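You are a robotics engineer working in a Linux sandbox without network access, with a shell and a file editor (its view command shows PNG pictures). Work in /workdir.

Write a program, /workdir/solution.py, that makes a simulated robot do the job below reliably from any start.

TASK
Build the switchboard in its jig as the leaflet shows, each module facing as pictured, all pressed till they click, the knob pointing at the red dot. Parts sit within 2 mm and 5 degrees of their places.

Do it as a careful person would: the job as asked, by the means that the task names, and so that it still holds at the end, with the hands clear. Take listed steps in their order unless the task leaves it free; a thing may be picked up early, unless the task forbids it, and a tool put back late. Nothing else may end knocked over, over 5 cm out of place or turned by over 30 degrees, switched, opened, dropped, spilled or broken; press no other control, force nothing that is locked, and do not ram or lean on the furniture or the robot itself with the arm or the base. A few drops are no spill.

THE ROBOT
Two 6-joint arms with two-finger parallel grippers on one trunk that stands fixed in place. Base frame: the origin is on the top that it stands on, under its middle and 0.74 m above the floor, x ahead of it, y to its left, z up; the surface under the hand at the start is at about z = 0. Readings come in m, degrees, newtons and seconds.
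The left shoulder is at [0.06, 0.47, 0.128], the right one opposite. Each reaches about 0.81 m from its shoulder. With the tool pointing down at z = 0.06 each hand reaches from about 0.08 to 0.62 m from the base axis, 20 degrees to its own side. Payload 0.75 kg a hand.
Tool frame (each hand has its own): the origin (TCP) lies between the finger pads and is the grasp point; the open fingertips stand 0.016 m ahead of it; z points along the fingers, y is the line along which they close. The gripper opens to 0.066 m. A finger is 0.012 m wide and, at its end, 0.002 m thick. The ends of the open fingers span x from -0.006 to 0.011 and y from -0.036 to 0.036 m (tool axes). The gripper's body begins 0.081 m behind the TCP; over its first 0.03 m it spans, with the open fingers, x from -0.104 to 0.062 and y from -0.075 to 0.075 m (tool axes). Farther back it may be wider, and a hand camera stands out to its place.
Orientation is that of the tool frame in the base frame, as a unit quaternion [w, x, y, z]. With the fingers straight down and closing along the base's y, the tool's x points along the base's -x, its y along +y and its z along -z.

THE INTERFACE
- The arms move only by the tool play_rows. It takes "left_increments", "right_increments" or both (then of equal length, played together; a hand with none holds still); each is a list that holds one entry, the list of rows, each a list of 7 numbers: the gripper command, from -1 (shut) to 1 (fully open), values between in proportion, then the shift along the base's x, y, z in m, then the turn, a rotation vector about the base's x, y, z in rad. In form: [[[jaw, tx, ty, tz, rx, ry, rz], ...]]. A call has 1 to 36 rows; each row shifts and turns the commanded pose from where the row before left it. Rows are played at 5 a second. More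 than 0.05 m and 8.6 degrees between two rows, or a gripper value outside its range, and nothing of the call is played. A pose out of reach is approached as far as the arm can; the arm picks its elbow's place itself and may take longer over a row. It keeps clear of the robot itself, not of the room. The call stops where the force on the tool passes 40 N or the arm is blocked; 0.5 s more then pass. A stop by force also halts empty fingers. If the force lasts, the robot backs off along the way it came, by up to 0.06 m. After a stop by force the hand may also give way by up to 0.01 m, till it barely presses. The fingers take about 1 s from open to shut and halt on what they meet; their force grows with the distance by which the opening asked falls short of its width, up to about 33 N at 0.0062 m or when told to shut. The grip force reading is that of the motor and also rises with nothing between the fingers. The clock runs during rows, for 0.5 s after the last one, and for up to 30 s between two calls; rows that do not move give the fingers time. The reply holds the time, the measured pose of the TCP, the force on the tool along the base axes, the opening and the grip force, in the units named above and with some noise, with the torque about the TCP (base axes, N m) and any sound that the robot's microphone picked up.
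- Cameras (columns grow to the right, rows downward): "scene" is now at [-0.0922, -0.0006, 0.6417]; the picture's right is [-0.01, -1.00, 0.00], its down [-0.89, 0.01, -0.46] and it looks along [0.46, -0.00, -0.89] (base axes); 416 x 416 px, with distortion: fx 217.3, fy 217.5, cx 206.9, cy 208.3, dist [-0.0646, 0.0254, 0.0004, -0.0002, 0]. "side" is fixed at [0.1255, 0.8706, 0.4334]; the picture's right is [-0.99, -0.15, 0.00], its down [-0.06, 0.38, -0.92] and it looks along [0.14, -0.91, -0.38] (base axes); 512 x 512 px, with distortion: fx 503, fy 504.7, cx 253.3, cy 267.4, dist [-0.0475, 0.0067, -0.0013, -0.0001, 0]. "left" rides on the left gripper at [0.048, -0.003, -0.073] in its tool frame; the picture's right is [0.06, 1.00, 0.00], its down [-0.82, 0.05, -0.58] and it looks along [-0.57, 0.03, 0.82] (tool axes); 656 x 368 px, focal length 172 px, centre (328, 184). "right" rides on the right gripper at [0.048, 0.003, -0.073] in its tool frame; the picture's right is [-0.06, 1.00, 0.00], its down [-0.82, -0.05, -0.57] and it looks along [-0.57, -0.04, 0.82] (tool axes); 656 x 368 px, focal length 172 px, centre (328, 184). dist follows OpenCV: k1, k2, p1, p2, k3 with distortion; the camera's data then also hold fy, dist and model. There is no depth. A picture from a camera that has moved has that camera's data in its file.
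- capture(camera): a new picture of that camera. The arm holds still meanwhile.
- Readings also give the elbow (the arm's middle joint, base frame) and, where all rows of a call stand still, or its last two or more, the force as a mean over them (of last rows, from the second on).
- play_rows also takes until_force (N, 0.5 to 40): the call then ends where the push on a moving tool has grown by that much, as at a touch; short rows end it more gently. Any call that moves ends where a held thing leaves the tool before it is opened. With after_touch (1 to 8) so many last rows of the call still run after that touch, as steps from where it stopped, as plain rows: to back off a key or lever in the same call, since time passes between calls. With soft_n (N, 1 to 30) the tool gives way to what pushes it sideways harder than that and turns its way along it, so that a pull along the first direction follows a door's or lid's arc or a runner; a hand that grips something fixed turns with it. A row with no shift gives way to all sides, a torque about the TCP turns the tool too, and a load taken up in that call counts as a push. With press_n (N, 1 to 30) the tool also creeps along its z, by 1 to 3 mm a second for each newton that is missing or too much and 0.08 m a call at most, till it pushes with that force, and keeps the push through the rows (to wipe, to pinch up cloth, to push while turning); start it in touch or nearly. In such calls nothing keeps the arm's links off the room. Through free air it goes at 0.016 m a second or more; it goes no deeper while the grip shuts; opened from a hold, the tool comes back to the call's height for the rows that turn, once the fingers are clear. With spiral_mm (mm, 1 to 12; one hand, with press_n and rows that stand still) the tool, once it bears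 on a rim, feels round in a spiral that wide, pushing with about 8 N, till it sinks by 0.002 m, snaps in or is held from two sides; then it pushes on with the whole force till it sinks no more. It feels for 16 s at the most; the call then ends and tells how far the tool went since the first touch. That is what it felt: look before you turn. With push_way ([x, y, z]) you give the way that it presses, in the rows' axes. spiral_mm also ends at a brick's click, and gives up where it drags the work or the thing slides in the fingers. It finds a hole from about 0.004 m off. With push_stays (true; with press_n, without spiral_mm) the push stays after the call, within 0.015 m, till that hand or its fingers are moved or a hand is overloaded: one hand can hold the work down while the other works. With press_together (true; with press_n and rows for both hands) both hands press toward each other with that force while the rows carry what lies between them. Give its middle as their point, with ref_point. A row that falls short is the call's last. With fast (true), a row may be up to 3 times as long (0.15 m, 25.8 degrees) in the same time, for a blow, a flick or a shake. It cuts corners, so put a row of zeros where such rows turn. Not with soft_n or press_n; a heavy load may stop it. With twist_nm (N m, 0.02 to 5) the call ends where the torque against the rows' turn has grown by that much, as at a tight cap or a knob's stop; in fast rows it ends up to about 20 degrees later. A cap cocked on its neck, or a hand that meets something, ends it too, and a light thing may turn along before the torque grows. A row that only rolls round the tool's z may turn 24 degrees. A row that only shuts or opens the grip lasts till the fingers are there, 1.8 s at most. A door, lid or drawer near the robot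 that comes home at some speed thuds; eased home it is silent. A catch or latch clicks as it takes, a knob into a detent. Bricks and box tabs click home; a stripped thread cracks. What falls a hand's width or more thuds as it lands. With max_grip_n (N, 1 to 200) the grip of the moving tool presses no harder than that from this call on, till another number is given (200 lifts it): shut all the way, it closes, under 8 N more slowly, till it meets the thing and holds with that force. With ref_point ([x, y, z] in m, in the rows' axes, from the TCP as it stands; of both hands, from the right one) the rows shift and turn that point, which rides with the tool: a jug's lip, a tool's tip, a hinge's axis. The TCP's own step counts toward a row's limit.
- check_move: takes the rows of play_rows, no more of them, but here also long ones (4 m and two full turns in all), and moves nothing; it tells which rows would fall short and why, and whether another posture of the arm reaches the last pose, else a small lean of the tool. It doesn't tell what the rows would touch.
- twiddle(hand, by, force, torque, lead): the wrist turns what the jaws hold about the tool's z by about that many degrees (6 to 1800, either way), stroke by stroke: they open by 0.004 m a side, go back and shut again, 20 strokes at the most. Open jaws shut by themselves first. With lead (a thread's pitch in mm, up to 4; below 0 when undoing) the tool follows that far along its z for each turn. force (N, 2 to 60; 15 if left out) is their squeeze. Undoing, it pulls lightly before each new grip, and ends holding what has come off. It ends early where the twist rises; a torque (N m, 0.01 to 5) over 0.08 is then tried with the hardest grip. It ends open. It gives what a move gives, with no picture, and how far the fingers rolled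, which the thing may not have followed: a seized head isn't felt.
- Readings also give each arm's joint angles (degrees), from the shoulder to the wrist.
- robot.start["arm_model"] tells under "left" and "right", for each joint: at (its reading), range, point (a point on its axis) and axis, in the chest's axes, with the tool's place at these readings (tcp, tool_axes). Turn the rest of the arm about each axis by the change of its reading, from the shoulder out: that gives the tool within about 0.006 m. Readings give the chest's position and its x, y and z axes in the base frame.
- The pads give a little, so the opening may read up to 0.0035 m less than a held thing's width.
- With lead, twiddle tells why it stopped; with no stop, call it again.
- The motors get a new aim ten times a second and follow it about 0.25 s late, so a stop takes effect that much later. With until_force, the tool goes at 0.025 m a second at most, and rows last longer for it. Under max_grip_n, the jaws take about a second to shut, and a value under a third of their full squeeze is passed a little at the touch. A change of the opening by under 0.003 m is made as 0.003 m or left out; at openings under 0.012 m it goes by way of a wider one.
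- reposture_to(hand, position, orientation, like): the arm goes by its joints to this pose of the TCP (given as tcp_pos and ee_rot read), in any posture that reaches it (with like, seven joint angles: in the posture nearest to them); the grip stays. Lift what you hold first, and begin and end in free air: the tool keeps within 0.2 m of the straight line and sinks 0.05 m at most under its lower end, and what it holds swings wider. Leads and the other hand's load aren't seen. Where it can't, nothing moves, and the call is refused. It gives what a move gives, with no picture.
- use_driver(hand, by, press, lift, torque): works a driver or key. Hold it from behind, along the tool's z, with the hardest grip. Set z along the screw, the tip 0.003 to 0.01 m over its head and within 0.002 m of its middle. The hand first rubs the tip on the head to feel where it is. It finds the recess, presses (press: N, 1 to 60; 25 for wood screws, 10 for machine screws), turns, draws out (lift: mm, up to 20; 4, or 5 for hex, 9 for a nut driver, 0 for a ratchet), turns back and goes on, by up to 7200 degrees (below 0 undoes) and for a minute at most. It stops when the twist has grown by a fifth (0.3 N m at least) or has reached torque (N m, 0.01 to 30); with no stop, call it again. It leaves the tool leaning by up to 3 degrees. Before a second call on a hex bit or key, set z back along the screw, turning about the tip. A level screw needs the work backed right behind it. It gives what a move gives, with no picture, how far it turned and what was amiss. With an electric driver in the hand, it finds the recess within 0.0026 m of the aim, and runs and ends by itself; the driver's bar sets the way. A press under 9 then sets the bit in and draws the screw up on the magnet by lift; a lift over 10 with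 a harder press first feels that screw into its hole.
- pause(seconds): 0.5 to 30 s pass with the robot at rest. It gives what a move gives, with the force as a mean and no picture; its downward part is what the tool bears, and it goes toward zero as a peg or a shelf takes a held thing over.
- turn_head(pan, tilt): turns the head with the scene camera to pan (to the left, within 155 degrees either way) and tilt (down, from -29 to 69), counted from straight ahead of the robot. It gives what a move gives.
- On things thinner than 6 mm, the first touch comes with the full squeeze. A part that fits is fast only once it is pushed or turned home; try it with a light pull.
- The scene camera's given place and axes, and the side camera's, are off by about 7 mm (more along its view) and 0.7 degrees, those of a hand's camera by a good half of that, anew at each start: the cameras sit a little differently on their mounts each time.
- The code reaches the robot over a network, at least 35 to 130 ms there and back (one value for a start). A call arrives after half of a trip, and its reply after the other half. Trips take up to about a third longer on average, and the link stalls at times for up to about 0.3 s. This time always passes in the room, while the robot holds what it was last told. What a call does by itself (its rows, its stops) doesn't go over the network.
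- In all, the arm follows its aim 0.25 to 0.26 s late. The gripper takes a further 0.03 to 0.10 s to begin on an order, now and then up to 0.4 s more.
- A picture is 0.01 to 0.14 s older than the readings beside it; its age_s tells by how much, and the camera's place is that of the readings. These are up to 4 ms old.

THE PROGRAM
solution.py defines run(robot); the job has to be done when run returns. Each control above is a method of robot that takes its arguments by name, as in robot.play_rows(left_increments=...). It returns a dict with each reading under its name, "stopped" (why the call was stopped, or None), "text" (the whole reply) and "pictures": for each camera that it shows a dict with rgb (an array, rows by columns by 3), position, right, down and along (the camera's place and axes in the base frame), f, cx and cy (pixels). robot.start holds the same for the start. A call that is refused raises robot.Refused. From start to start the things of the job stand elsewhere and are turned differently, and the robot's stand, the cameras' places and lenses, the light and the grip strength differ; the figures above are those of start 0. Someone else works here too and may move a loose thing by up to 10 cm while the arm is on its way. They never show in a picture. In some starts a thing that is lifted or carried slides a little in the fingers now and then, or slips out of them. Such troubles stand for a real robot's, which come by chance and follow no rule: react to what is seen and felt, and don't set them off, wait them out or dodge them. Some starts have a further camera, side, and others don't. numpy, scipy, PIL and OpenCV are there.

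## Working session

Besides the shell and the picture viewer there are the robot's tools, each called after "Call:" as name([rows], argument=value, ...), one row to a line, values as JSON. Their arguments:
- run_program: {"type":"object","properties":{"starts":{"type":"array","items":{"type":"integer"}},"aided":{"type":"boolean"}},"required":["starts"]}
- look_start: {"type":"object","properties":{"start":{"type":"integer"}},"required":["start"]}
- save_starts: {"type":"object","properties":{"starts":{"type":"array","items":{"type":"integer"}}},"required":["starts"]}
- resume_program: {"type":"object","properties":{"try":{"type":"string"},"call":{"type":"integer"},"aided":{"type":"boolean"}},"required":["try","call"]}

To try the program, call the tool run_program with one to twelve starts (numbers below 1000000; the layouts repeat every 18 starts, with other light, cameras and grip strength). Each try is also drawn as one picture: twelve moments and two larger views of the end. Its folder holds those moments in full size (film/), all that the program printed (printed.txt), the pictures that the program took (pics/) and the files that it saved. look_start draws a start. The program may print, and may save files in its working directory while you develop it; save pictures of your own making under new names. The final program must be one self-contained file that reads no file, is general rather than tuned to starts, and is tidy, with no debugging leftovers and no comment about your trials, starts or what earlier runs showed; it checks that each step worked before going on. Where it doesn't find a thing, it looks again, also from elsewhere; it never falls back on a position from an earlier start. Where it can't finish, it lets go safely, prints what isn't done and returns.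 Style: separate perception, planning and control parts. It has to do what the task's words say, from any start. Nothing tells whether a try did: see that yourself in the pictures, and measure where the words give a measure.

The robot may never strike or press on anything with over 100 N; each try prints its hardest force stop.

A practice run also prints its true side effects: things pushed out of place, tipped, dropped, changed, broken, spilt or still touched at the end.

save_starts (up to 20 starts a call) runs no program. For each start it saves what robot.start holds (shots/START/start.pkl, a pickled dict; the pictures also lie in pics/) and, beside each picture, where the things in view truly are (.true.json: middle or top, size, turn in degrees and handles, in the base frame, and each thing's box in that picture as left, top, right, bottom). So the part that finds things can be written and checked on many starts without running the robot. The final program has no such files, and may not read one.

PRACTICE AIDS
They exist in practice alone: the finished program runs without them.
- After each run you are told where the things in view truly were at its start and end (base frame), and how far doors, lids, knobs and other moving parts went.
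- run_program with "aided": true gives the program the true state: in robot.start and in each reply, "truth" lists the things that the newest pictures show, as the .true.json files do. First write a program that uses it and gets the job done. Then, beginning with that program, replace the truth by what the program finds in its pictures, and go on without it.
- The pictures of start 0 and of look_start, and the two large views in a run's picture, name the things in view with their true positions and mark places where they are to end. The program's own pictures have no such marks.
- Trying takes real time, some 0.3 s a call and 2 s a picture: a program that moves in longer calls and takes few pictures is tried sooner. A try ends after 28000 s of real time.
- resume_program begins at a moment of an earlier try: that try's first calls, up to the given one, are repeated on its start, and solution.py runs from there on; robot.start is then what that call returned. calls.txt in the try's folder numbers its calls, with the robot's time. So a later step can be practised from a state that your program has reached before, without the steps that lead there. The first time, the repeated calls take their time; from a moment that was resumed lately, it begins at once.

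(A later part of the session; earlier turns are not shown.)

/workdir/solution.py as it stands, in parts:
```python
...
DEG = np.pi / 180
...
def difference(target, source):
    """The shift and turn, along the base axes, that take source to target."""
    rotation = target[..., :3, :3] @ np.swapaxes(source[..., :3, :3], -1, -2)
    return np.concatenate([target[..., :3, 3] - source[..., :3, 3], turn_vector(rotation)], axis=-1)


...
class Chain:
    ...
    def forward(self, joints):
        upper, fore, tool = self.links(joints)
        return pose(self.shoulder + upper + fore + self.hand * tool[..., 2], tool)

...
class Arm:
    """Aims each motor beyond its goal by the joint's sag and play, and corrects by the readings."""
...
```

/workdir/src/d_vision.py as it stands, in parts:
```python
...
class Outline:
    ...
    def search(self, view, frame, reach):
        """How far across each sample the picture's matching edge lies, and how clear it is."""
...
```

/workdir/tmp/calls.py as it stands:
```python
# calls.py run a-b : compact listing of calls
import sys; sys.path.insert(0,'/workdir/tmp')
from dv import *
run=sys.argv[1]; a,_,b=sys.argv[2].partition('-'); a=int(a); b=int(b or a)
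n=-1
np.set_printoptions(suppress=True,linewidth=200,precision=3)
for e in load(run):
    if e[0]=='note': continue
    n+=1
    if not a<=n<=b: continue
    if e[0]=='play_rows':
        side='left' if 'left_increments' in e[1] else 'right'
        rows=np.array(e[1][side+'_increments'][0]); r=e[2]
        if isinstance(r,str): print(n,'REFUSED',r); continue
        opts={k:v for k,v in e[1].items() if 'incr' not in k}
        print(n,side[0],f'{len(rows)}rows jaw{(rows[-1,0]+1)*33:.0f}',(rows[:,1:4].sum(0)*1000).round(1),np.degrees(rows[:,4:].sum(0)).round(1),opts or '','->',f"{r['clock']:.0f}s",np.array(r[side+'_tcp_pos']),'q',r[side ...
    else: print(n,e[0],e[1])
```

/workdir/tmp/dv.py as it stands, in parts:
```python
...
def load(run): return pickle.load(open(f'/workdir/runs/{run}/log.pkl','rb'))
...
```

```bash
cd /workdir && cat > tmp/txt.py <<'EOF'
import sys; sys.path.insert(0,'/workdir/tmp')
from dv import *
L=[e for e in load(sys.argv[1]) if e[0]!='note']
std=('clock','left_','right_','chest','head pan')
sel=list(map(int,sys.argv[2:])) or range(len(L))
for n in sel:
    e=L[n]
    if e[0]!='play_rows' or isinstance(e[2],str): continue
    t=[l for l in e[2]['text'].splitlines() if l.strip() and not l.startswith(std) and not l.startswith('stops so far')]
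    if t: print(n,t)
EOF
python3 tmp/txt.py 012_start0 | cut -c1-700; python3 tmp/txt.py 012_start1 | cut -c1-700; python3 - <<'EOF'
import pickle
s=pickle.load(open('/workdir/shots/0/start.pkl','rb'))
print(s['arm_model']['right'])
EOF
```

```text
1 ["left joints allow a turn about the tool's z of: [170.0, -170.0]"]
2 ["right joints allow a turn about the tool's z of: [170.0, -170.0]"]
5 ["left joints allow a turn about the tool's z of: [170.0, -170.0]"]
7 ["left joints allow a turn about the tool's z of: [170.0, -180.0]"]
9 ["left joints allow a turn about the tool's z of: [150.0, -190.0]"]
11 ["left joints allow a turn about the tool's z of: [240.0, -100.0]"]
13 ["left joints allow a turn about the tool's z of: [150.0, -190.0]"]
15 ["left joints allow a turn about the tool's z of: [90.0, -250.0]"]
17 ["left joints allow a turn about the tool's z of: [20.0, -330.0]"]
19 ["left joints allow a turn about the tool's z of: [170.0, -170.0]"]
20 ["right joints allow a turn about the tool's z of: [170.0, -170.0]"]
22 ["right joints allow a turn about the tool's z of: [170.0, -170.0]"]
24 ["right joints allow a turn about the tool's z of: [150.0, -190.0]"]
26 ["right joints allow a turn about the tool's z of: [250.0, -90.0]"]
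28 ["right joints allow a turn about the tool's z of: [160.0, -180.0]"]
30 ["right joints allow a turn about the tool's z of: [100.0, -250.0]"]
32 ["right joints allow a turn about the tool's z of: [20.0, -320.0]"]
34 ["right joints allow a turn about the tool's z of: [50.0, -290.0]"]
36 ["right joints allow a turn about the tool's z of: [70.0, -270.0]"]
38 ["right joints allow a turn about the tool's z of: [60.0, -290.0]"]
40 ["right joints allow a turn about the tool's z of: [70.0, -270.0]"]
42 ["right joints allow a turn about the tool's z of: [100.0, -240.0]"]
44 ["right joints allow a turn about the tool's z of: [100.0, -240.0]"]
46 ["right joints allow a turn about the tool's z of: [50.0, -290.0]"]
48 ["right joints allow a turn about the tool's z of: [170.0, -170.0]"]
49 ["left joints allow a turn about the tool's z of: [230.0, -120.0]"]
51 ["left joints allow a turn about the tool's z of: [230.0, -120.0]"]
53 ["left joints allow a turn about the tool's z of: [230.0, -120.0]"]
54 ["left joints allow a turn about the tool's z of: [230.0, -120.0]"]
55 ["left joints allow a turn about the tool's z of: [230.0, -120.0]"]
57 ["left joints allow a turn about the tool's z of: [50.0, -290.0]"]
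59 ["left joints allow a turn about the tool's z of: [50.0, -300.0]"]
61 ["left joints allow a turn about the tool's z of: [50.0, -290.0]"]
62 ["left joints allow a turn about the tool's z of: [50.0, -290.0]"]
64 ["left joints allow a turn about the tool's z of: [50.0, -290.0]"]
65 ["left joints allow a turn about the tool's z of: [50.0, -290.0]"]
66 ["left joints allow a turn about the tool's z of: [50.0, -290.0]"]
67 ["left joints allow a turn about the tool's z of: [50.0, -290.0]"]
68 ["left joints allow a turn about the tool's z of: [50.0, -290.0]"]
70 ["left joints allow a turn about the tool's z of: [170.0, -170.0]"]
71 ["right hand out of reach, approached as far as the arm can: row 18 (row 18: the arm would meet the robot's body; short by 0.011 m and 2.0 degrees)", "right joints allow a turn about the tool's z of: [210.0, -140.0]"]
73 ["right joints allow a turn about the tool's z of: [200.0, -140.0]"]
75 ["right joints allow a turn about the tool's z of: [200.0, -140.0]"]
76 ["right joints allow a turn about the tool's z of: [200.0, -140.0]"]
77 ["right joints allow a turn about the tool's z of: [210.0, -140.0]"]
79 ["right hand out of reach, approached as far as the arm can: row 3 (row 3: the arm would meet the robot's body; short by 0.007 m and 6.0 degrees)", "right joints allow a turn about the tool's z of: [200.0, -30.0]"]
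81 ["right joints allow a turn about the tool's z of: [240.0, -100.0]", 'stopped in row 17 (right hand): the force on the tool passed its limit at 40 N (the readings are from after the stop); the commanded pose is now the measured one']
82 ["right joints allow a turn about the tool's z of: [240.0, -110.0]"]
83 ["right hand out of reach, approached as far as the arm can: row 10 (row 10: the arm would meet the robot's body; short by 0.005 m and 1.0 degrees)", "right joints allow a turn about the tool's z of: [220.0, -20.0]"]
85 ["right hand out of reach, approached as far as the arm can: row 1 (row 1: the arm would meet the robot's body; short by 0.015 m and 2.0 degrees)", "right joints allow a turn about the tool's z of: [220.0, -20.0]"]
87 ["right hand out of reach, approached as far as the arm can: row 1 (row 1: the arm would meet the robot's body; short by 0.01 m and 1.0 degrees)", "right joints allow a turn about the tool's z of: [220.0, -20.0]"]
89 ["right hand out of reach, approached as far as the arm can: row 1 (row 1: the arm would meet the robot's body; short by 0.009 m and 1.0 degrees)", "right joints allow a turn about the tool's z of: [220.0, -20.0]"]
91 ["right hand out of reach, approached as far as the arm can: row 1 (row 1: the arm would meet the robot's body; short by 0.014 m and 2.0 degrees)", "right joints allow a turn about the tool's z of: [220.0, -20.0]"]
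93 ["right hand out of reach, approached as far as the arm can: row 1 (row 1: the arm would meet the robot's body; short by 0.009 m and 1.0 degrees)", "right joints allow a turn about the tool's z of: [220.0, -20.0]"]
95 ["right hand out of reach, approached as far as the arm can: row 1 (row 1: the arm would meet the robot's body; short by 0.012 m and 3.0 degrees)", "right joints allow a turn about the tool's z of: [220.0, -20.0]"]
97 ["right hand out of reach, approached as far as the arm can: row 7 (row 7: the arm would meet the robot's body; short by 0.017 m and 7.0 degrees)", "right joints allow a turn about the tool's z of: [290.0, -50.0]"]
99 ['right hand out of reach, approached as far as the arm can: row 13 (row 13: joint 2 at its end (1 is at the shoulder); short by 0.005 m and 5.0 degrees)', "right joints allow a turn about the tool's z of: [220.0, -120.0]"]
100 ['right hand out of reach, approached as far as the arm can: row 1 (row 1: joint 2 at its end (1 is at the shoulder); short by 0.001 m and 3.0 degrees)', "right joints allow a turn about the tool's z of: [220.0, -120.0]"]
1 ["left joints allow a turn about the tool's z of: [170.0, -170.0]"]
2 ["right joints allow a turn about the tool's z of: [170.0, -170.0]"]
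5 ["left joints allow a turn about the tool's z of: [170.0, -170.0]"]
7 ["left joints allow a turn about the tool's z of: [170.0, -170.0]"]
9 ["left joints allow a turn about the tool's z of: [150.0, -190.0]"]
11 ["left joints allow a turn about the tool's z of: [250.0, -90.0]"]
13 ["left hand out of reach, approached as far as the arm can: row 15 (row 15: the arm would meet the robot's body; short by 0.005 m and 7.0 degrees)", "left joints allow a turn about the tool's z of: [170.0, -170.0]"]
15 ["left joints allow a turn about the tool's z of: [100.0, -250.0]"]
17 ["left joints allow a turn about the tool's z of: [30.0, -320.0]"]
19 ["left joints allow a turn about the tool's z of: [170.0, -170.0]"]
20 ["right joints allow a turn about the tool's z of: [170.0, -170.0]"]
22 ["right joints allow a turn about the tool's z of: [170.0, -170.0]"]
24 ["right hand out of reach, approached as far as the arm can: row 5 (row 5: the arm would meet the robot's body; short by 0.005 m and 5.0 degrees)", "right joints allow a turn about the tool's z of: [160.0, -180.0]"]
26 ["right joints allow a turn about the tool's z of: [250.0, -100.0]"]
28 ["right joints allow a turn about the tool's z of: [160.0, -180.0]"]
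30 ["right joints allow a turn about the tool's z of: [80.0, -270.0]"]
32 ["right joints allow a turn about the tool's z of: [20.0, -320.0]"]
34 ["right joints allow a turn about the tool's z of: [30.0, -310.0]"]
36 ["right joints allow a turn about the tool's z of: [70.0, -270.0]"]
38 ["right joints allow a turn about the tool's z of: [80.0, -270.0]"]
40 ["right joints allow a turn about the tool's z of: [80.0, -270.0]"]
42 ["right joints allow a turn about the tool's z of: [110.0, -240.0]"]
44 ["right joints allow a turn about the tool's z of: [130.0, -210.0]"]
46 ["right joints allow a turn about the tool's z of: [50.0, -290.0]"]
48 ["right joints allow a turn about the tool's z of: [190.0, -150.0]"]
49 ["left joints allow a turn about the tool's z of: [130.0, -220.0]"]
51 ["left joints allow a turn about the tool's z of: [130.0, -220.0]"]
53 ["left joints allow a turn about the tool's z of: [130.0, -220.0]"]
54 ["left joints allow a turn about the tool's z of: [130.0, -220.0]"]
55 ["left joints allow a turn about the tool's z of: [130.0, -220.0]"]
57 ["left joints allow a turn about the tool's z of: [240.0, -110.0]"]
59 ["left joints allow a turn about the tool's z of: [230.0, -110.0]"]
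61 ["left joints allow a turn about the tool's z of: [230.0, -110.0]"]
62 ["left joints allow a turn about the tool's z of: [230.0, -110.0]"]
64 ["left joints allow a turn about the tool's z of: [230.0, -110.0]"]
65 ["left joints allow a turn about the tool's z of: [230.0, -110.0]"]
66 ["left joints allow a turn about the tool's z of: [230.0, -110.0]"]
67 ["left joints allow a turn about the tool's z of: [230.0, -110.0]"]
68 ["left joints allow a turn about the tool's z of: [230.0, -110.0]"]
70 ["left joints allow a turn about the tool's z of: [310.0, -30.0]"]
72 ["left joints allow a turn about the tool's z of: [310.0, -40.0]"]
74 ["left joints allow a turn about the tool's z of: [310.0, -30.0]"]
75 ["left joints allow a turn about the tool's z of: [310.0, -30.0]"]
76 ["left joints allow a turn about the tool's z of: [310.0, -30.0]"]
78 ["left hand out of reach, approached as far as the arm can: row 16 (row 16: the arm would meet the robot's body; short by 0.01 m and 7.0 degrees)", "left joints allow a turn about the tool's z of: [300.0, -50.0]"]
80 ["left hand out of reach, approached as far as the arm can: row 1 (row 1: the arm would meet the robot's body; short by 0.008 m and 3.0 degrees)", "left joints allow a turn about the tool's z of: [300.0, -50.0]"]
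81 ["left joints allow a turn about the tool's z of: [300.0, -50.0]"]
82 ["left joints allow a turn about the tool's z of: [300.0, -50.0]"]
83 ["left joints allow a turn about the tool's z of: [300.0, -50.0]"]
84 ["left joints allow a turn about the tool's z of: [300.0, -50.0]"]
85 ["left joints allow a turn about the tool's z of: [300.0, -50.0]"]
86 ["left joints allow a turn about the tool's z of: [300.0, -50.0]"]
87 ["left joints allow a turn about the tool's z of: [300.0, -50.0]"]
88 ["left joints allow a turn about the tool's z of: [300.0, -50.0]"]
89 ["left joints allow a turn about the tool's z of: [300.0, -50.0]"]
90 ["left hand out of reach, approached as far as the arm can: row 1 (row 1: the arm would meet the robot's body; short by 0.011 m and 2.0 degrees)", "left joints allow a turn about the tool's z of: [120.0, -40.0]"]
91 ["left hand out of reach, approached as far as the arm can: row 1 (row 1: the arm would meet the robot's body; short by 0.014 m and 2.0 degrees)", "left joints allow a turn about the tool's z of: [40.0, -40.0]"]
93 ["left hand out of reach, approached as far as the arm can: row 2 (row 2: the arm would meet the robot's body; short by 0.007 m and 0.0 degrees)", "left joints allow a turn about the tool's z of: [300.0, -50.0]"]
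94 ["left joints allow a turn about the tool's z of: [300.0, -40.0]"]
96 ["left joints allow a turn about the tool's z of: [190.0, -160.0]"]
99 ["left joints allow a turn about the tool's z of: [150.0, -190.0]"]
101 ["left hand out of reach, approached as far as the arm can: row 15 (row 15: the arm would meet the robot's body; short by 0.012 m and 5.0 degrees)", "left joints allow a turn about the tool's z of: [140.0, 0.0]"]
103 ["left joints allow a turn about the tool's z of: [160.0, -60.0]", 'stopped in row 3 (left hand): the force on the tool passed its limit at 45 N (the readings are from after the stop); the commanded pose is now the measured one']
104 ["left joints allow a turn about the tool's z of: [120.0, -230.0]"]
105 ['left hand out of reach, approached as far as the arm can: row 6 (row 6: joint 4 at its end (1 is at the shoulder); short by 0.009 m and 3.0 degrees)', "left joints allow a turn about the tool's z of: [70.0, -270.0]"]
{'at': [51.0, 12.09, 0.0, 75.34, 0.04, 93.42, 50.91], 'range': [[-175.0, 175.0], [-104.0, 70.0], [0.0, 0.0], [2.0, 178.0], [-175.0, 175.0], [-105.0, 126.0], [-175.0, 175.0]], 'point': [[0.06, -0.47, -0.048], [0.06, -0.47, 0.0], [0.06, -0.47, 0.0], [0.1362, -0.3759, 0.2809], [0.2619, -0.2206, 0.2899], [0.3248, -0.143, 0.2944], [0.3237, -0.1442, 0.1897]], 'axis': [[0.0, 0.0, 1.0], [-0.7772, 0.6293, 0.0], [0.0, 0.0, 0.0], [-0.7772, 0.6293, 0.0], [0.6286, 0.7764, 0.045], [-0.7772, 0.6292, 0.0006], [-0.0098, -0.0111, -0.9999]], 'slides': [False, False, False, False, False, False, False], 'tcp': [0.3229, -0.1452, 0.0947], 'tool_axes': [[-1.0, -0.0008, 0.009], [-0.0009, 0.9999, -0.0111], [-0.009, -0.0111, -0.9999]]}
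```

```bash
cd /workdir && sed -n 18,90p runs/012_start1/dbg.txt | cut -c1-220
```

```text
#33 0s   jig 0.96 [ 0.2  1.4  0.5  0.4 -0.4  0. ]
#35 0s examine rocker [ 0.197 -0.075] 0.51
#35 0s    recognise [ 0.198 -0.074] -> rocker 1767 (0.173,-0.075,0.008) right side y-167
#35 0s    recognise [ 0.237 -0.065] -> None
#37 0s examine rocker [ 0.353 -0.165] 0.75
#37 0s    recognise [ 0.354 -0.161] -> rocker 1643 (0.374,-0.175,0.008) right side y-36
#37 0s    recognise [ 0.297 -0.149] -> None
#39 0s examine knob [ 0.425 -0.183] 0.58
#39 0s    recognise [ 0.429 -0.179] -> knob 538 (0.429,-0.179,0.002) upright y56
#41 0s examine rocker [ 0.35  -0.267] 0.96
#41 0s    recognise [ 0.348 -0.266] -> outlet 3407 (0.345,-0.258,-0.000) upright y-13
#43 0s examine rocker [ 0.29  -0.414] 0.96
#43 0s    recognise [ 0.288 -0.404] -> regulator 2973 (0.288,-0.400,0.000) upright y167
#45 0s examine rocker [ 0.191 -0.318] 0.73
#45 0s    recognise [ 0.198 -0.308] -> rocker 1549 (0.211,-0.329,0.009) right side y-53
#47 0s examine rocker [ 0.467 -0.015] 0.48
#47 0s    recognise [ 0.471 -0.017] -> pilot 2819 (0.467,-0.038,0.009) left side y106
#47 0s PICK left grid (0.207,0.248,0.000) upright y168 lean 0 w26
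#50 0s    refit grid -> grid 0.99 [ 3.8 -3.3 -0.1 -0.1 -0.  -0.2]
#52 0s    refit grid -> grid 0.94 [ 0.3 -0.3  0.1 -0.1  0.1  0. ]
#54 93s   jaw 0 -> 25.2
#56 0s    refit grid -> grid 0.84 [-0.1  0.5  0.   0.8  0.   0.2]
#56 0s SEAT left grid
#58 0s    refit grid -> grid 0.63 [ 0.   0.1 -0.2 -0.1  0.1 -0.1]
#58 0s    sight board [-0.2 -0.3 -0.3 -0.2  0.3 -0.2] part in board [ 4.8 -7.5 95.8  3.7 -4.2  1. ]
#60 0s    refit grid -> grid 0.72 [ 0.1 -0.   0.7  0.4 -0.2 -0. ]
#60 0s    sight board [ 0.1  0.8  0.1 -0.4 -0.   0.1] part in board [ 1.  -2.3 57.8 -6.7  3.2 -0.3]
#63 0s    refit grid -> grid 0.71 [-0.   0.  -0.7  0.1  0.   0. ]
#63 0s    sight board [ 0.2  0.   0.3  0.1  0.  -0. ] part in board [ 1.   0.5 30.4  0.1 -0.2 -0.1]
#65 114s   pushed [ 0.4 -1.  -0.3 -0.4 -0.2 -0.1] [-0.4 -1.7  7. ] clicks 0
#65 114s   let go (0.304,0.024,0.030) upright y-90 [-0.4 -1.7  7. ]
#67 116s   jaw 35 -> 35.2
#69 0s    refit grid -> grid 0.67 [ 0.8 -0.7 -0.7  0.3  0.3  0.2]
#69 0s    sight board [-0.2 -0.5 -0.1  0.   0.1 -0.1] part in board [ 0.7  0.8 29.3 -0.3  0.3  0.2]
#69 0s SEATED
#69 0s PICK left pilot (0.467,-0.038,0.009) left side y106 lean 33 w45
#71 0s    refit pilot -> pilot 0.87 [-1.4  1.1 -0.7 -0.4 -0.2 -0.3]
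#73 0s    refit pilot -> pilot 0.83 [-0.3  0.1 -0.2 -0.1  0.2 -0.2]
#75 128s   jaw 0 -> 43.8
#77 0s    refit pilot -> pilot 0.82 [ 0.1  1.2 -0.6 -1.9 -2.   1.2]
#77 0s PUT left pilot (0.200,0.120,0.000) upright y-0
#79 0s    refit pilot -> pilot 0.92 [ 2.5  1.7 -2.   3.4 -2.7  1.3]
#87 142s   let go (0.255,0.143,0.047) upright y33 [-0.1  0.5  1. ]
#89 144s   jaw 58 -> 57.8
#90 145s PICK left pilot (0.255,0.143,0.047) upright y33 lean 24 w45
#92 0s    refit pilot -> None
#92 0s !!! MISHAP <run_path>.Mishap: the pilot is not where it was ['_fit', '_move', 'pick', 'track']
#95 0s examine rocker [0.259 0.148] 2.0
#98 0s specks [('kn', 0.23, -0.01, 0.17), ('kn', 0.23, 0.06, 0.15), ('kn', 0.23, 0.13, 0.12), ('kn', 0.25, 0.18, 0.11), ('kn', 0.38, -0.11, 0.11), ('kn', 0.3, -0.36, 0.1), ('ro', 0.28, 0.21, 0.47)]
#100 0s examine rocker [0.278 0.207] 0.47
#100 0s    recognise [0.27  0.199] -> pilot 1080 (0.263,0.179,0.007) left side y65
#100 0s PICK left pilot (0.263,0.179,0.007) left side y65 lean 34 w45
#102 0s    refit pilot -> pilot 0.73 [ 5.1 -3.4  0.6 -1.6 -1.   2.1]
#103 168s !!! MISHAP <run_path>.Mishap: stopped in row 3 (left hand): the force on the tool passed its limit at 45 N (the readings are from after the stop); the commanded pose is now the measured one ['_fit', '_move', 'p
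#104 170s PICK left pilot (0.268,0.176,0.008) left side y67 lean 48 w45
#104 170s !!! MISHAP <run_path>.Mishap: no clear way ['_fit', '_move', 'pick', 'travel', '_drive']
#105 172s PICK left pilot (0.268,0.176,0.008) left side y67 lean 48 w45
#105 172s !!! MISHAP <run_path>.Mishap: no clear way ['_fit', '_move', 'pick', 'travel', '_drive']
#105 172s PICK left pilot (0.268,0.176,0.008) left side y67 lean 48 w45
#105 172s !!! MISHAP <run_path>.Mishap: no clear way ['_fit', '_move', 'pick', 'travel', '_drive']
#105 172s PICK left pilot (0.268,0.176,0.008) left side y67 lean 48 w45
#105 172s !!! MISHAP <run_path>.Mishap: no clear way ['_fit', '_move', 'pick', 'travel', '_drive']
#105 172s PICK left pilot (0.268,0.176,0.008) left side y67 lean 48 w45
#105 172s !!! MISHAP <run_path>.Mishap: no clear way ['_fit', '_move', 'pick', 'travel', '_drive']
#105 172s PICK left pilot (0.268,0.176,0.008) left side y67 lean 48 w45
#105 172s !!! MISHAP <run_path>.Mishap: no clear way ['_fit', '_move', 'pick', 'travel', '_drive']
#105 172s PICK left pilot (0.268,0.176,0.008) left side y67 lean 48 w45
#105 172s !!! MISHAP <run_path>.Mishap: no clear way ['_fit', '_move', 'pick', 'travel', '_drive']
#105 172s PICK left pilot (0.268,0.176,0.008) left side y67 lean 48 w45
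#105 172s !!! MISHAP <run_path>.Mishap: no clear way ['_fit', '_move', 'pick', 'travel', '_drive']
#105 172s PICK left pilot (0.268,0.176,0.008) left side y67 lean 48 w45
#105 172s !!! MISHAP <run_path>.Mishap: no clear way ['_fit', '_move', 'pick', 'travel', '_drive']
#105 172s PICK left pilot (0.268,0.176,0.008) left side y67 lean 48 w45
```

```bash
cd /workdir && python3 tmp/calls.py 012_start1 13-13; python3 tmp/calls.py 012_start1 24-24;  python3 tmp/calls.py 012_start1 78-80; python3 tmp/calls.py 012_start1 90-105
cat > tmp/e5.py <<'EOF'
import pickle
def run(robot):
    np.set_printoptions(suppress=True, linewidth=200, precision=3)
    arm = Arm(robot, 'right'); ch = arm.chain; out = []
    def check(path):
        fr = ch.forward(np.vstack([arm.joints, path]))
        rows = [[1, *s] for s in difference(fr[1:], fr[:-1]).tolist()]
        try: r = robot.check_move(right_increments=[rows])
        except robot.Refused as e: return 'REFUSED ' + str(e)
        return r
    first = True
    for roll in range(-165, 166, 15):
        q0 = np.array([0, -75, 90, 0, 85, roll]) * DEG
        path = list(np.linspace(arm.joints, q0, 7)[1:]) + [q0 + np.array([0, 0, 0, 0, k * 1.5, 0]) * DEG for k in range(1, 28)]
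        r = check(path)
        if first: print({k: v for k, v in r.items() if k != 'text'} if isinstance(r, dict) else r); first = False
        out.append((roll, r['text'] if isinstance(r, dict) else r))
    pickle.dump(out, open('probe.pkl', 'wb'))
EOF
python3 - <<'EOF'
import glob
names=[n for n in sorted(glob.glob('/workdir/src/*.py')) if 'i_job' not in n]+['/workdir/tmp/e5.py']
open('/workdir/solution.py','w').write('\n\n'.join(open(n).read() for n in names))
EOF
```

```text
13 l 18rows jaw66 [-77.3  -1.   36.2] [  32.7  -11.5 -105.9]  -> 25s [ 0.237  0.058  0.127] q [76.7, 23.7, 0.0, 79.7, -23.0, 84.8, 2.8] F [1.3, -5.7, -1.1] w66.0  
24 r 8rows jaw66 [-30.4  37.1 -17.8] [-33.8 -12.2  -4.9]  -> 46s [ 0.229 -0.011  0.12 ] q [76.6, 22.5, 0.0, 81.6, -17.8, 69.6, 13.3] F [-1.0, -7.8, -1.6] w66.0  
78 l 24rows jaw0 [-255.3  138.1  -15.2] [ 75.6 -53.  -89.2]  -> 134s [ 0.243  0.138  0.109] q [76.5, 9.0, 0.0, 107.4, -32.6, 69.8, 125.8] F [0.8, 0.2, 1.2] w43.8  
79 capture {'camera': 'left'}
80 l 14rows jaw0 [-101.9  -30.4  -49.6] [  9.  -18.9 -39.8]  -> 135s [ 0.243  0.138  0.109] q [76.6, 9.1, 0.0, 107.4, -32.6, 69.8, 125.7] F [0.0, -0.2, 1.7] w43.8  
90 l 5rows jaw58 [-31.3 -22.7  74.8] [-12.2  -6.5   2.1]  -> 145s [ 0.248  0.148  0.086] q [76.6, 12.7, 0.0, 108.7, -35.1, 70.6, 126.0] F [-0.9, -0.1, -3.7] w57.8  
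91 l 21rows jaw58 [ 96.1 175.9 -54.3] [ 43.3  57.4  58. ]  -> 146s [ 0.248  0.148  0.087] q [76.6, 12.6, 0.0, 108.6, -35.2, 70.7, 126.0] F [1.1, 0.0, -3.7] w57.8  
92 capture {'camera': 'left'}
93 l 4rows jaw58 [ -3.1 -15.7  37.6] [-2.4  1.7 -0.1]  -> 148s [ 0.248  0.139  0.103] q [76.7, 11.4, 0.0, 106.4, -34.3, 71.6, 125.5] F [0.3, 0.5, -3.5] w57.8  
94 l 10rows jaw66 [-32.   -3.9  -6.5] [-12.7  28.8  34.5]  -> 150s [ 0.214  0.134  0.109] q [64.7, 10.7, 0.0, 99.7, 1.4, 77.1, 131.8] F [-2.3, 4.4, -0.5] w65.8  
95 capture {'camera': 'left'}
96 l 17rows jaw66 [  79.9  194.1  132.2] [-71.7  18.3 -48. ]  -> 154s [ 0.298  0.324  0.238] q [5.9, 5.2, 0.0, 100.6, 42.6, 117.0, 14.6] F [3.5, -0.8, -0.5] w65.8  
97 turn_head {'pan': 0, 'tilt': 62}
98 capture {'camera': 'scene'}
99 l 21rows jaw66 [ 121.2 -111.3  -44.3] [ 17.3 -51.  -64. ]  -> 161s [ 0.415  0.216  0.194] q [37.5, 19.4, 0.0, 70.3, -4.3, 96.0, -20.5] F [-4.8, 4.8, -2.2] w65.8  
100 capture {'camera': 'left'}
101 l 20rows jaw58 [-235.9  120.  -207. ] [-43.4  30.4 116.7]  -> 166s [ 0.239  0.303  0.031] q [18.0, -15.2, 0.0, 161.4, 78.1, 32.0, -15.0] F [13.7, -4.8, 13.0] w55.3  
102 capture {'camera': 'left'}
103 l 10rows jaw58 [127.5 -73.2  62.6] [  8.7 -10.9  39.7]  -> 168s [ 0.24   0.303  0.032] q [19.6, -15.9, 0.0, 161.4, 77.9, 29.9, -11.0] F [-3.0, 6.7, 8.9] w57.4  stopped in row 3 (left hand): the force on the tool passed its limit at 45 N (the readings
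104 l 8rows jaw58 [89.4 -6.2 54. ] [ -1.7 -20.2  14. ]  -> 170s [ 0.327  0.298  0.076] q [25.6, -16.1, 0.0, 156.4, 130.8, 15.2, -55.4] F [1.8, 1.8, -3.4] w57.8  
105 l 9rows jaw58 [ 99.3 -13.3 138.8] [-17.  -41.7  10.2]  -> 172s [ 0.402  0.289  0.162] q [26.3, -10.5, 0.0, 151.8, 175.2, 40.6, -99.0] F [-3.5, 1.9, 2.1] w57.8  
```

Call:
run_program(starts=[0])

```text
start 0: the program ran to its end; ended at 2 s after 23 calls; force stops 0; side effects: none; picture: runs/013_start0/film.png
truly, at the start (base frame, m): module grid middle [0.228, 0.243, 0.005], turned 94.0 degrees; pilot light middle [0.222, -0.102, 0.011], turned -67.0 degrees; rocker switch middle [0.31, -0.195, 0.011], turned -166.0 degrees; rocker switch middle [0.371, -0.369, 0.011], turned -105.0 degrees; rocker switch middle [0.471, -0.175, 0.011], turned -147.0 degrees; fan regulator middle [0.13, -0.191, 0.019], turned 57.0 degrees; outlet module middle [0.192, -0.292, 0.015], turned 153.0 degrees; regulator knob middle [0.404, -0.283, 0.007], turned -153.0 degrees; face plate middle [0.48, 0.301, 0.005], turned -120.0 degrees; switchboard leaflet middle [0.633, -0.078, 0.133], turned -95.0 degrees
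truly, at the end (base frame, m): module grid middle [0.228, 0.243, 0.005], turned 94.0 degrees; pilot light middle [0.222, -0.102, 0.011], turned -67.0 degrees; rocker switch middle [0.31, -0.195, 0.011], turned -166.0 degrees; rocker switch middle [0.371, -0.369, 0.011], turned -105.0 degrees; rocker switch middle [0.471, -0.175, 0.011], turned -147.0 degrees; fan regulator middle [0.13, -0.191, 0.019], turned 57.0 degrees; outlet module middle [0.192, -0.292, 0.015], turned 153.0 degrees; regulator knob middle [0.404, -0.283, 0.007], turned -153.0 degrees; face plate middle [0.48, 0.301, 0.005], turned -120.0 degrees; switchboard leaflet middle [0.633, -0.078, 0.133], turned -95.0 degrees
{'stopped': None, 'right hand would fall short': 'row 33 (row 33: joint 5 at its end (1 is at the shoulder); short by 0.006 m and 2.0 degrees; no clear posture reaches the last pose from here; it does with the tool turned by [9.0, -4.0, -11.0] degrees about the base axes)', 'pictures': {}}
```

```bash
cd /workdir && python3 - <<'EOF'
import pickle
for r,t in pickle.load(open('/workdir/runs/013_start0/probe.pkl','rb')): print(r,t[:170].replace('\n',' | '))
EOF
cat > tmp/e5.py <<'EOF'
import pickle
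def run(robot):
    np.set_printoptions(suppress=True, linewidth=200, precision=3)
    out = []
    for side, sg in (('right', 1), ('left', -1)):
        arm = Arm(robot, side); ch = arm.chain
        def check(path):
            fr = ch.forward(np.vstack([arm.joints, path]))
            rows = [[1, *s] for s in difference(fr[1:], fr[:-1]).tolist()]
            try: r = robot.check_move(**{side + '_increments': [rows]})
            except robot.Refused as e: return 'REFUSED ' + str(e)
            return r['text']
        for sh, el, wr in ((-75, 90, 75), (-100, 120, 70), (-110, 140, 60), (-50, 70, 70), (-90, 90, 90), (-120, 100, 100), (-30, 40, 80)):
            for name, h0, dh in (('in', 50, 2), ('out', -40, -4)):
                q0 = np.array([sg * h0, sh, el, 0, wr, 0]) * DEG
                path = list(np.linspace(arm.joints, q0, 7)[1:]) + [q0 + np.array([sg * k * dh, 0, 0, 0, 0, 0]) * DEG for k in range(1, 31)]
                out.append(((side, sh, el, wr, name, h0, dh), check(path)))
    pickle.dump(out, open('probe.pkl', 'wb'))
EOF
cat > x.sh <<'EOF'
#!/bin/bash
# x.sh file : experiment build (src without the job)
python3 - "$@" <<'PY'
import glob,sys
names=[n for n in sorted(glob.glob('/workdir/src/*.py'))]+sys.argv[1:]
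open('/workdir/solution.py','w').write('\n\n'.join(open(n).read() for n in names))
PY
EOF
chmod +x x.sh; ./x.sh tmp/e5.py
```

```text
-165 right hand would fall short: row 33 (row 33: joint 5 at its end (1 is at the shoulder); short by 0.006 m and 2.0 degrees; no clear posture reaches the last pose from here
-150 right hand would fall short: row 33 (row 33: joint 5 at its end (1 is at the shoulder); short by 0.006 m and 2.0 degrees; no clear posture reaches the last pose from here
-135 right hand would fall short: row 33 (row 33: joint 5 at its end (1 is at the shoulder); short by 0.007 m and 2.0 degrees; no clear posture reaches the last pose from here
-120 right hand would fall short: row 33 (row 33: joint 5 at its end (1 is at the shoulder); short by 0.007 m and 2.0 degrees; no clear posture reaches the last pose from here
-105 right hand would fall short: row 33 (row 33: joint 5 at its end (1 is at the shoulder); short by 0.006 m and 2.0 degrees; no clear posture reaches the last pose from here
-90 right hand would fall short: row 33 (row 33: joint 5 at its end (1 is at the shoulder); short by 0.006 m and 2.0 degrees; no clear posture reaches the last pose from here
-75 right hand would fall short: row 33 (row 33: joint 5 at its end (1 is at the shoulder); short by 0.006 m and 2.0 degrees; no clear posture reaches the last pose from here
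-60 right hand would fall short: row 33 (row 33: joint 5 at its end (1 is at the shoulder); short by 0.005 m and 1.0 degrees; no clear posture reaches the last pose from here
-45 right hand would fall short: row 33 (row 33: joint 5 at its end (1 is at the shoulder); short by 0.005 m and 1.0 degrees; no clear posture reaches the last pose from here
-30 right hand would fall short: row 33 (row 33: joint 5 at its end (1 is at the shoulder); short by 0.004 m and 1.0 degrees; no clear posture reaches the last pose from here
-15 right hand would fall short: row 33 (row 33: joint 5 at its end (1 is at the shoulder); short by 0.004 m and 1.0 degrees; no clear posture reaches the last pose from here
0 right hand would fall short: row 33 (row 33: joint 5 at its end (1 is at the shoulder); short by 0.003 m and 1.0 degrees; no clear posture reaches the last pose from here
15 every row is in reach
30 every row is in reach
45 every row is in reach
60 every row is in reach
75 every row is in reach
90 every row is in reach
105 every row is in reach
120 right hand would fall short: row 33 (row 33: joint 5 at its end (1 is at the shoulder); short by 0.003 m and 1.0 degrees; no clear posture reaches the last pose from here
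135 right hand would fall short: row 33 (row 33: joint 5 at its end (1 is at the shoulder); short by 0.004 m and 1.0 degrees; no clear posture reaches the last pose from here
150 right hand would fall short: row 33 (row 33: joint 5 at its end (1 is at the shoulder); short by 0.005 m and 1.0 degrees; no clear posture reaches the last pose from here
165 right hand would fall short: row 33 (row 33: joint 5 at its end (1 is at the shoulder); short by 0.005 m and 1.0 degrees; no clear posture reaches the last pose from here
```

Call:
run_program(starts=[0])

```text
start 0: the program ran to its end; ended at 3 s after 28 calls; force stops 0; side effects: none; picture: runs/014_start0/film.png
truly, at the start (base frame, m): module grid middle [0.228, 0.243, 0.005], turned 94.0 degrees; pilot light middle [0.222, -0.102, 0.011], turned -67.0 degrees; rocker switch middle [0.31, -0.195, 0.011], turned -166.0 degrees; rocker switch middle [0.371, -0.369, 0.011], turned -105.0 degrees; rocker switch middle [0.471, -0.175, 0.011], turned -147.0 degrees; fan regulator middle [0.13, -0.191, 0.019], turned 57.0 degrees; outlet module middle [0.192, -0.292, 0.015], turned 153.0 degrees; regulator knob middle [0.404, -0.283, 0.007], turned -153.0 degrees; face plate middle [0.48, 0.301, 0.005], turned -120.0 degrees; switchboard leaflet middle [0.633, -0.078, 0.133], turned -95.0 degrees
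truly, at the end (base frame, m): module grid middle [0.228, 0.243, 0.005], turned 94.0 degrees; pilot light middle [0.222, -0.102, 0.011], turned -67.0 degrees; rocker switch middle [0.31, -0.195, 0.011], turned -166.0 degrees; rocker switch middle [0.371, -0.369, 0.011], turned -105.0 degrees; rocker switch middle [0.471, -0.175, 0.011], turned -147.0 degrees; fan regulator middle [0.13, -0.191, 0.019], turned 57.0 degrees; outlet module middle [0.192, -0.292, 0.015], turned 153.0 degrees; regulator knob middle [0.404, -0.283, 0.007], turned -153.0 degrees; face plate middle [0.48, 0.301, 0.005], turned -120.0 degrees; switchboard leaflet middle [0.633, -0.078, 0.133], turned -95.0 degrees
```

```bash
cd /workdir && python3 - <<'EOF'
import pickle,re
for r,t in pickle.load(open('/workdir/runs/014_start0/probe.pkl','rb')):
    m=re.search(r'\(row (\d+)',t)
    print(r,(r[5]+r[6]*(int(m.group(1))-6)) if m else None,t[:250].replace('\n',' | '))
EOF
```

```text
('right', -75, 90, 75, 'in', 50, 2) 78 right hand would fall short: row 20, 21, 22, 23, 24, 25, 26, 27, 28, 29, 30, 31, 32, 33, 34, 35, 36 (row 20: the arm would meet the robot's body; short by 0.005 m and 1.0 degrees; no clear posture reaches the last pose from here)
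('right', -75, 90, 75, 'out', -40, -4) -68 right hand would fall short: row 13, 14, 15, 16, 17, 18, 19, 20, 21, 22, 23, 24, 25, 26, 27, 28, 29, 30, 31, 32, 33, 34, 35, 36 (row 13: the arm would meet the robot's body; short by 0.019 m and 3.0 degrees; no clear posture reaches the last pose fro
('right', -100, 120, 70, 'in', 50, 2) 80 right hand would fall short: row 21, 22, 23, 24, 25, 26, 27, 28, 29, 30, 31, 32, 33, 34, 35, 36 (row 21: the arm would meet the robot's body; short by 0.008 m and 2.0 degrees; no clear posture reaches the last pose from here)
('right', -100, 120, 70, 'out', -40, -4) -68 right hand would fall short: row 13, 14, 15, 16, 17, 18, 19, 20, 21, 22, 23, 24, 25, 26, 27, 28, 29, 30, 31, 32, 33, 34, 35, 36 (row 13: the arm would meet the robot's body; short by 0.013 m and 3.0 degrees; no clear posture reaches the last pose fro
('right', -110, 140, 60, 'in', 50, 2) 80 right hand would fall short: row 21, 22, 23, 24, 25, 26, 27, 28, 29, 30, 31, 32, 33, 34, 35, 36 (row 21: the arm would meet the robot's body; short by 0.006 m and 2.0 degrees; no clear posture reaches the last pose from here; it does with the tool tu
('right', -110, 140, 60, 'out', -40, -4) -68 right hand would fall short: row 13, 14, 15, 16, 17, 18, 19, 20, 21, 22, 23, 24, 25, 26, 27, 28, 29, 30, 31, 32, 33, 34, 35, 36 (row 13: the arm would meet the robot's body; short by 0.011 m and 4.0 degrees; no clear posture reaches the last pose fro
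('right', -50, 70, 70, 'in', 50, 2) 78 right hand would fall short: row 20, 21, 22, 23, 24, 25, 26, 27, 28, 29, 30, 31, 32, 33, 34, 35, 36 (row 20: the arm would meet the robot's body; short by 0.007 m and 1.0 degrees; no clear posture reaches the last pose from here)
('right', -50, 70, 70, 'out', -40, -4) -68 right hand would fall short: row 13, 14, 15, 16, 17, 18, 19, 20, 21, 22, 23, 24, 25, 26, 27, 28, 29, 30, 31, 32, 33, 34, 35, 36 (row 13: the arm would meet the robot's body; short by 0.024 m and 3.0 degrees; no clear posture reaches the last pose fro
('right', -90, 90, 90, 'in', 50, 2) 78 right hand would fall short: row 20, 21, 22, 23, 24, 25, 26, 27, 28, 29, 30, 31, 32, 33, 34, 35, 36 (row 20: the arm would meet the robot's body; short by 0.004 m and 1.0 degrees; no clear posture reaches the last pose from here)
('right', -90, 90, 90, 'out', -40, -4) -68 right hand would fall short: row 13, 14, 15, 16, 17, 18, 19, 20, 21, 22, 23, 24, 25, 26, 27, 28, 29, 30, 31, 32, 33, 34, 35, 36 (row 13: the arm would meet the robot's body; short by 0.015 m and 3.0 degrees; no clear posture reaches the last pose fro
('right', -120, 100, 100, 'in', 50, 2) 80 right hand would fall short: row 21, 22, 23, 24, 25, 26, 27, 28, 29, 30, 31, 32, 33, 34, 35, 36 (row 21: the arm would meet the robot's body; short by 0.005 m and 2.0 degrees; no clear posture reaches the last pose from here; it does with the tool tu
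('right', -120, 100, 100, 'out', -40, -4) -68 right hand would fall short: row 13, 14, 15, 16, 17, 18, 19, 20, 21, 22, 23, 24, 25, 26, 27, 28, 29, 30, 31, 32, 33, 34, 35, 36 (row 13: the arm would meet the robot's body; short by 0.011 m and 4.0 degrees; no clear posture reaches the last pose fro
('right', -30, 40, 80, 'in', 50, 2) 78 right hand would fall short: row 20, 21, 22, 23, 24, 25, 26, 27, 28, 29, 30, 31, 32, 33, 34, 35, 36 (row 20: the arm would meet the robot's body; short by 0.009 m and 1.0 degrees; no clear posture reaches the last pose from here)
('right', -30, 40, 80, 'out', -40, -4) -68 right hand would fall short: row 13, 14, 15, 16, 17, 18, 19, 20, 21, 22, 23, 24, 25, 26, 27, 28, 29, 30, 31, 32, 33, 34, 35, 36 (row 13: the arm would meet the robot's body; short by 0.027 m and 3.0 degrees; no clear posture reaches the last pose fro
('left', -75, 90, 75, 'in', 50, 2) 78 left hand would fall short: row 20, 21, 22, 23, 24, 25, 26, 27, 28, 29, 30, 31, 32, 33, 34, 35, 36 (row 20: the arm would meet the robot's body; short by 0.005 m and 1.0 degrees; no clear posture reaches the last pose from here)
('left', -75, 90, 75, 'out', -40, -4) -68 left hand would fall short: row 13, 14, 15, 16, 17, 18, 19, 20, 21, 22, 23, 24, 25, 26, 27, 28, 29, 30, 31, 32, 33, 34, 35, 36 (row 13: the arm would meet the robot's body; short by 0.019 m and 3.0 degrees; no clear posture reaches the last pose from
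('left', -100, 120, 70, 'in', 50, 2) 80 left hand would fall short: row 21, 22, 23, 24, 25, 26, 27, 28, 29, 30, 31, 32, 33, 34, 35, 36 (row 21: the arm would meet the robot's body; short by 0.008 m and 2.0 degrees; no clear posture reaches the last pose from here)
('left', -100, 120, 70, 'out', -40, -4) -68 left hand would fall short: row 13, 14, 15, 16, 17, 18, 19, 20, 21, 22, 23, 24, 25, 26, 27, 28, 29, 30, 31, 32, 33, 34, 35, 36 (row 13: the arm would meet the robot's body; short by 0.014 m and 4.0 degrees; no clear posture reaches the last pose from
('left', -110, 140, 60, 'in', 50, 2) 80 left hand would fall short: row 21, 22, 23, 24, 25, 26, 27, 28, 29, 30, 31, 32, 33, 34, 35, 36 (row 21: the arm would meet the robot's body; short by 0.006 m and 2.0 degrees; no clear posture reaches the last pose from here; it does with the tool tur
('left', -110, 140, 60, 'out', -40, -4) -68 left hand would fall short: row 13, 14, 15, 16, 17, 18, 19, 20, 21, 22, 23, 24, 25, 26, 27, 28, 29, 30, 31, 32, 33, 34, 35, 36 (row 13: the arm would meet the robot's body; short by 0.011 m and 4.0 degrees; no clear posture reaches the last pose from
('left', -50, 70, 70, 'in', 50, 2) 78 left hand would fall short: row 20, 21, 22, 23, 24, 25, 26, 27, 28, 29, 30, 31, 32, 33, 34, 35, 36 (row 20: the arm would meet the robot's body; short by 0.007 m and 1.0 degrees; no clear posture reaches the last pose from here)
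('left', -50, 70, 70, 'out', -40, -4) -68 left hand would fall short: row 13, 14, 15, 16, 17, 18, 19, 20, 21, 22, 23, 24, 25, 26, 27, 28, 29, 30, 31, 32, 33, 34, 35, 36 (row 13: the arm would meet the robot's body; short by 0.024 m and 3.0 degrees; no clear posture reaches the last pose from
('left', -90, 90, 90, 'in', 50, 2) 78 left hand would fall short: row 20, 21, 22, 23, 24, 25, 26, 27, 28, 29, 30, 31, 32, 33, 34, 35, 36 (row 20: the arm would meet the robot's body; short by 0.004 m and 1.0 degrees; no clear posture reaches the last pose from here)
('left', -90, 90, 90, 'out', -40, -4) -68 left hand would fall short: row 13, 14, 15, 16, 17, 18, 19, 20, 21, 22, 23, 24, 25, 26, 27, 28, 29, 30, 31, 32, 33, 34, 35, 36 (row 13: the arm would meet the robot's body; short by 0.017 m and 3.0 degrees; no clear posture reaches the last pose from
('left', -120, 100, 100, 'in', 50, 2) 80 left hand would fall short: row 21, 22, 23, 24, 25, 26, 27, 28, 29, 30, 31, 32, 33, 34, 35, 36 (row 21: the arm would meet the robot's body; short by 0.007 m and 2.0 degrees; no clear posture reaches the last pose from here; it does with the tool tur
('left', -120, 100, 100, 'out', -40, -4) -68 left hand would fall short: row 13, 14, 15, 16, 17, 18, 19, 20, 21, 22, 23, 24, 25, 26, 27, 28, 29, 30, 31, 32, 33, 34, 35, 36 (row 13: the arm would meet the robot's body; short by 0.012 m and 4.0 degrees; no clear posture reaches the last pose from
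('left', -30, 40, 80, 'in', 50, 2) 78 left hand would fall short: row 20, 21, 22, 23, 24, 25, 26, 27, 28, 29, 30, 31, 32, 33, 34, 35, 36 (row 20: the arm would meet the robot's body; short by 0.009 m and 1.0 degrees; no clear posture reaches the last pose from here)
('left', -30, 40, 80, 'out', -40, -4) -68 left hand would fall short: row 13, 14, 15, 16, 17, 18, 19, 20, 21, 22, 23, 24, 25, 26, 27, 28, 29, 30, 31, 32, 33, 34, 35, 36 (row 13: the arm would meet the robot's body; short by 0.026 m and 3.0 degrees; no clear posture reaches the last pose from
```

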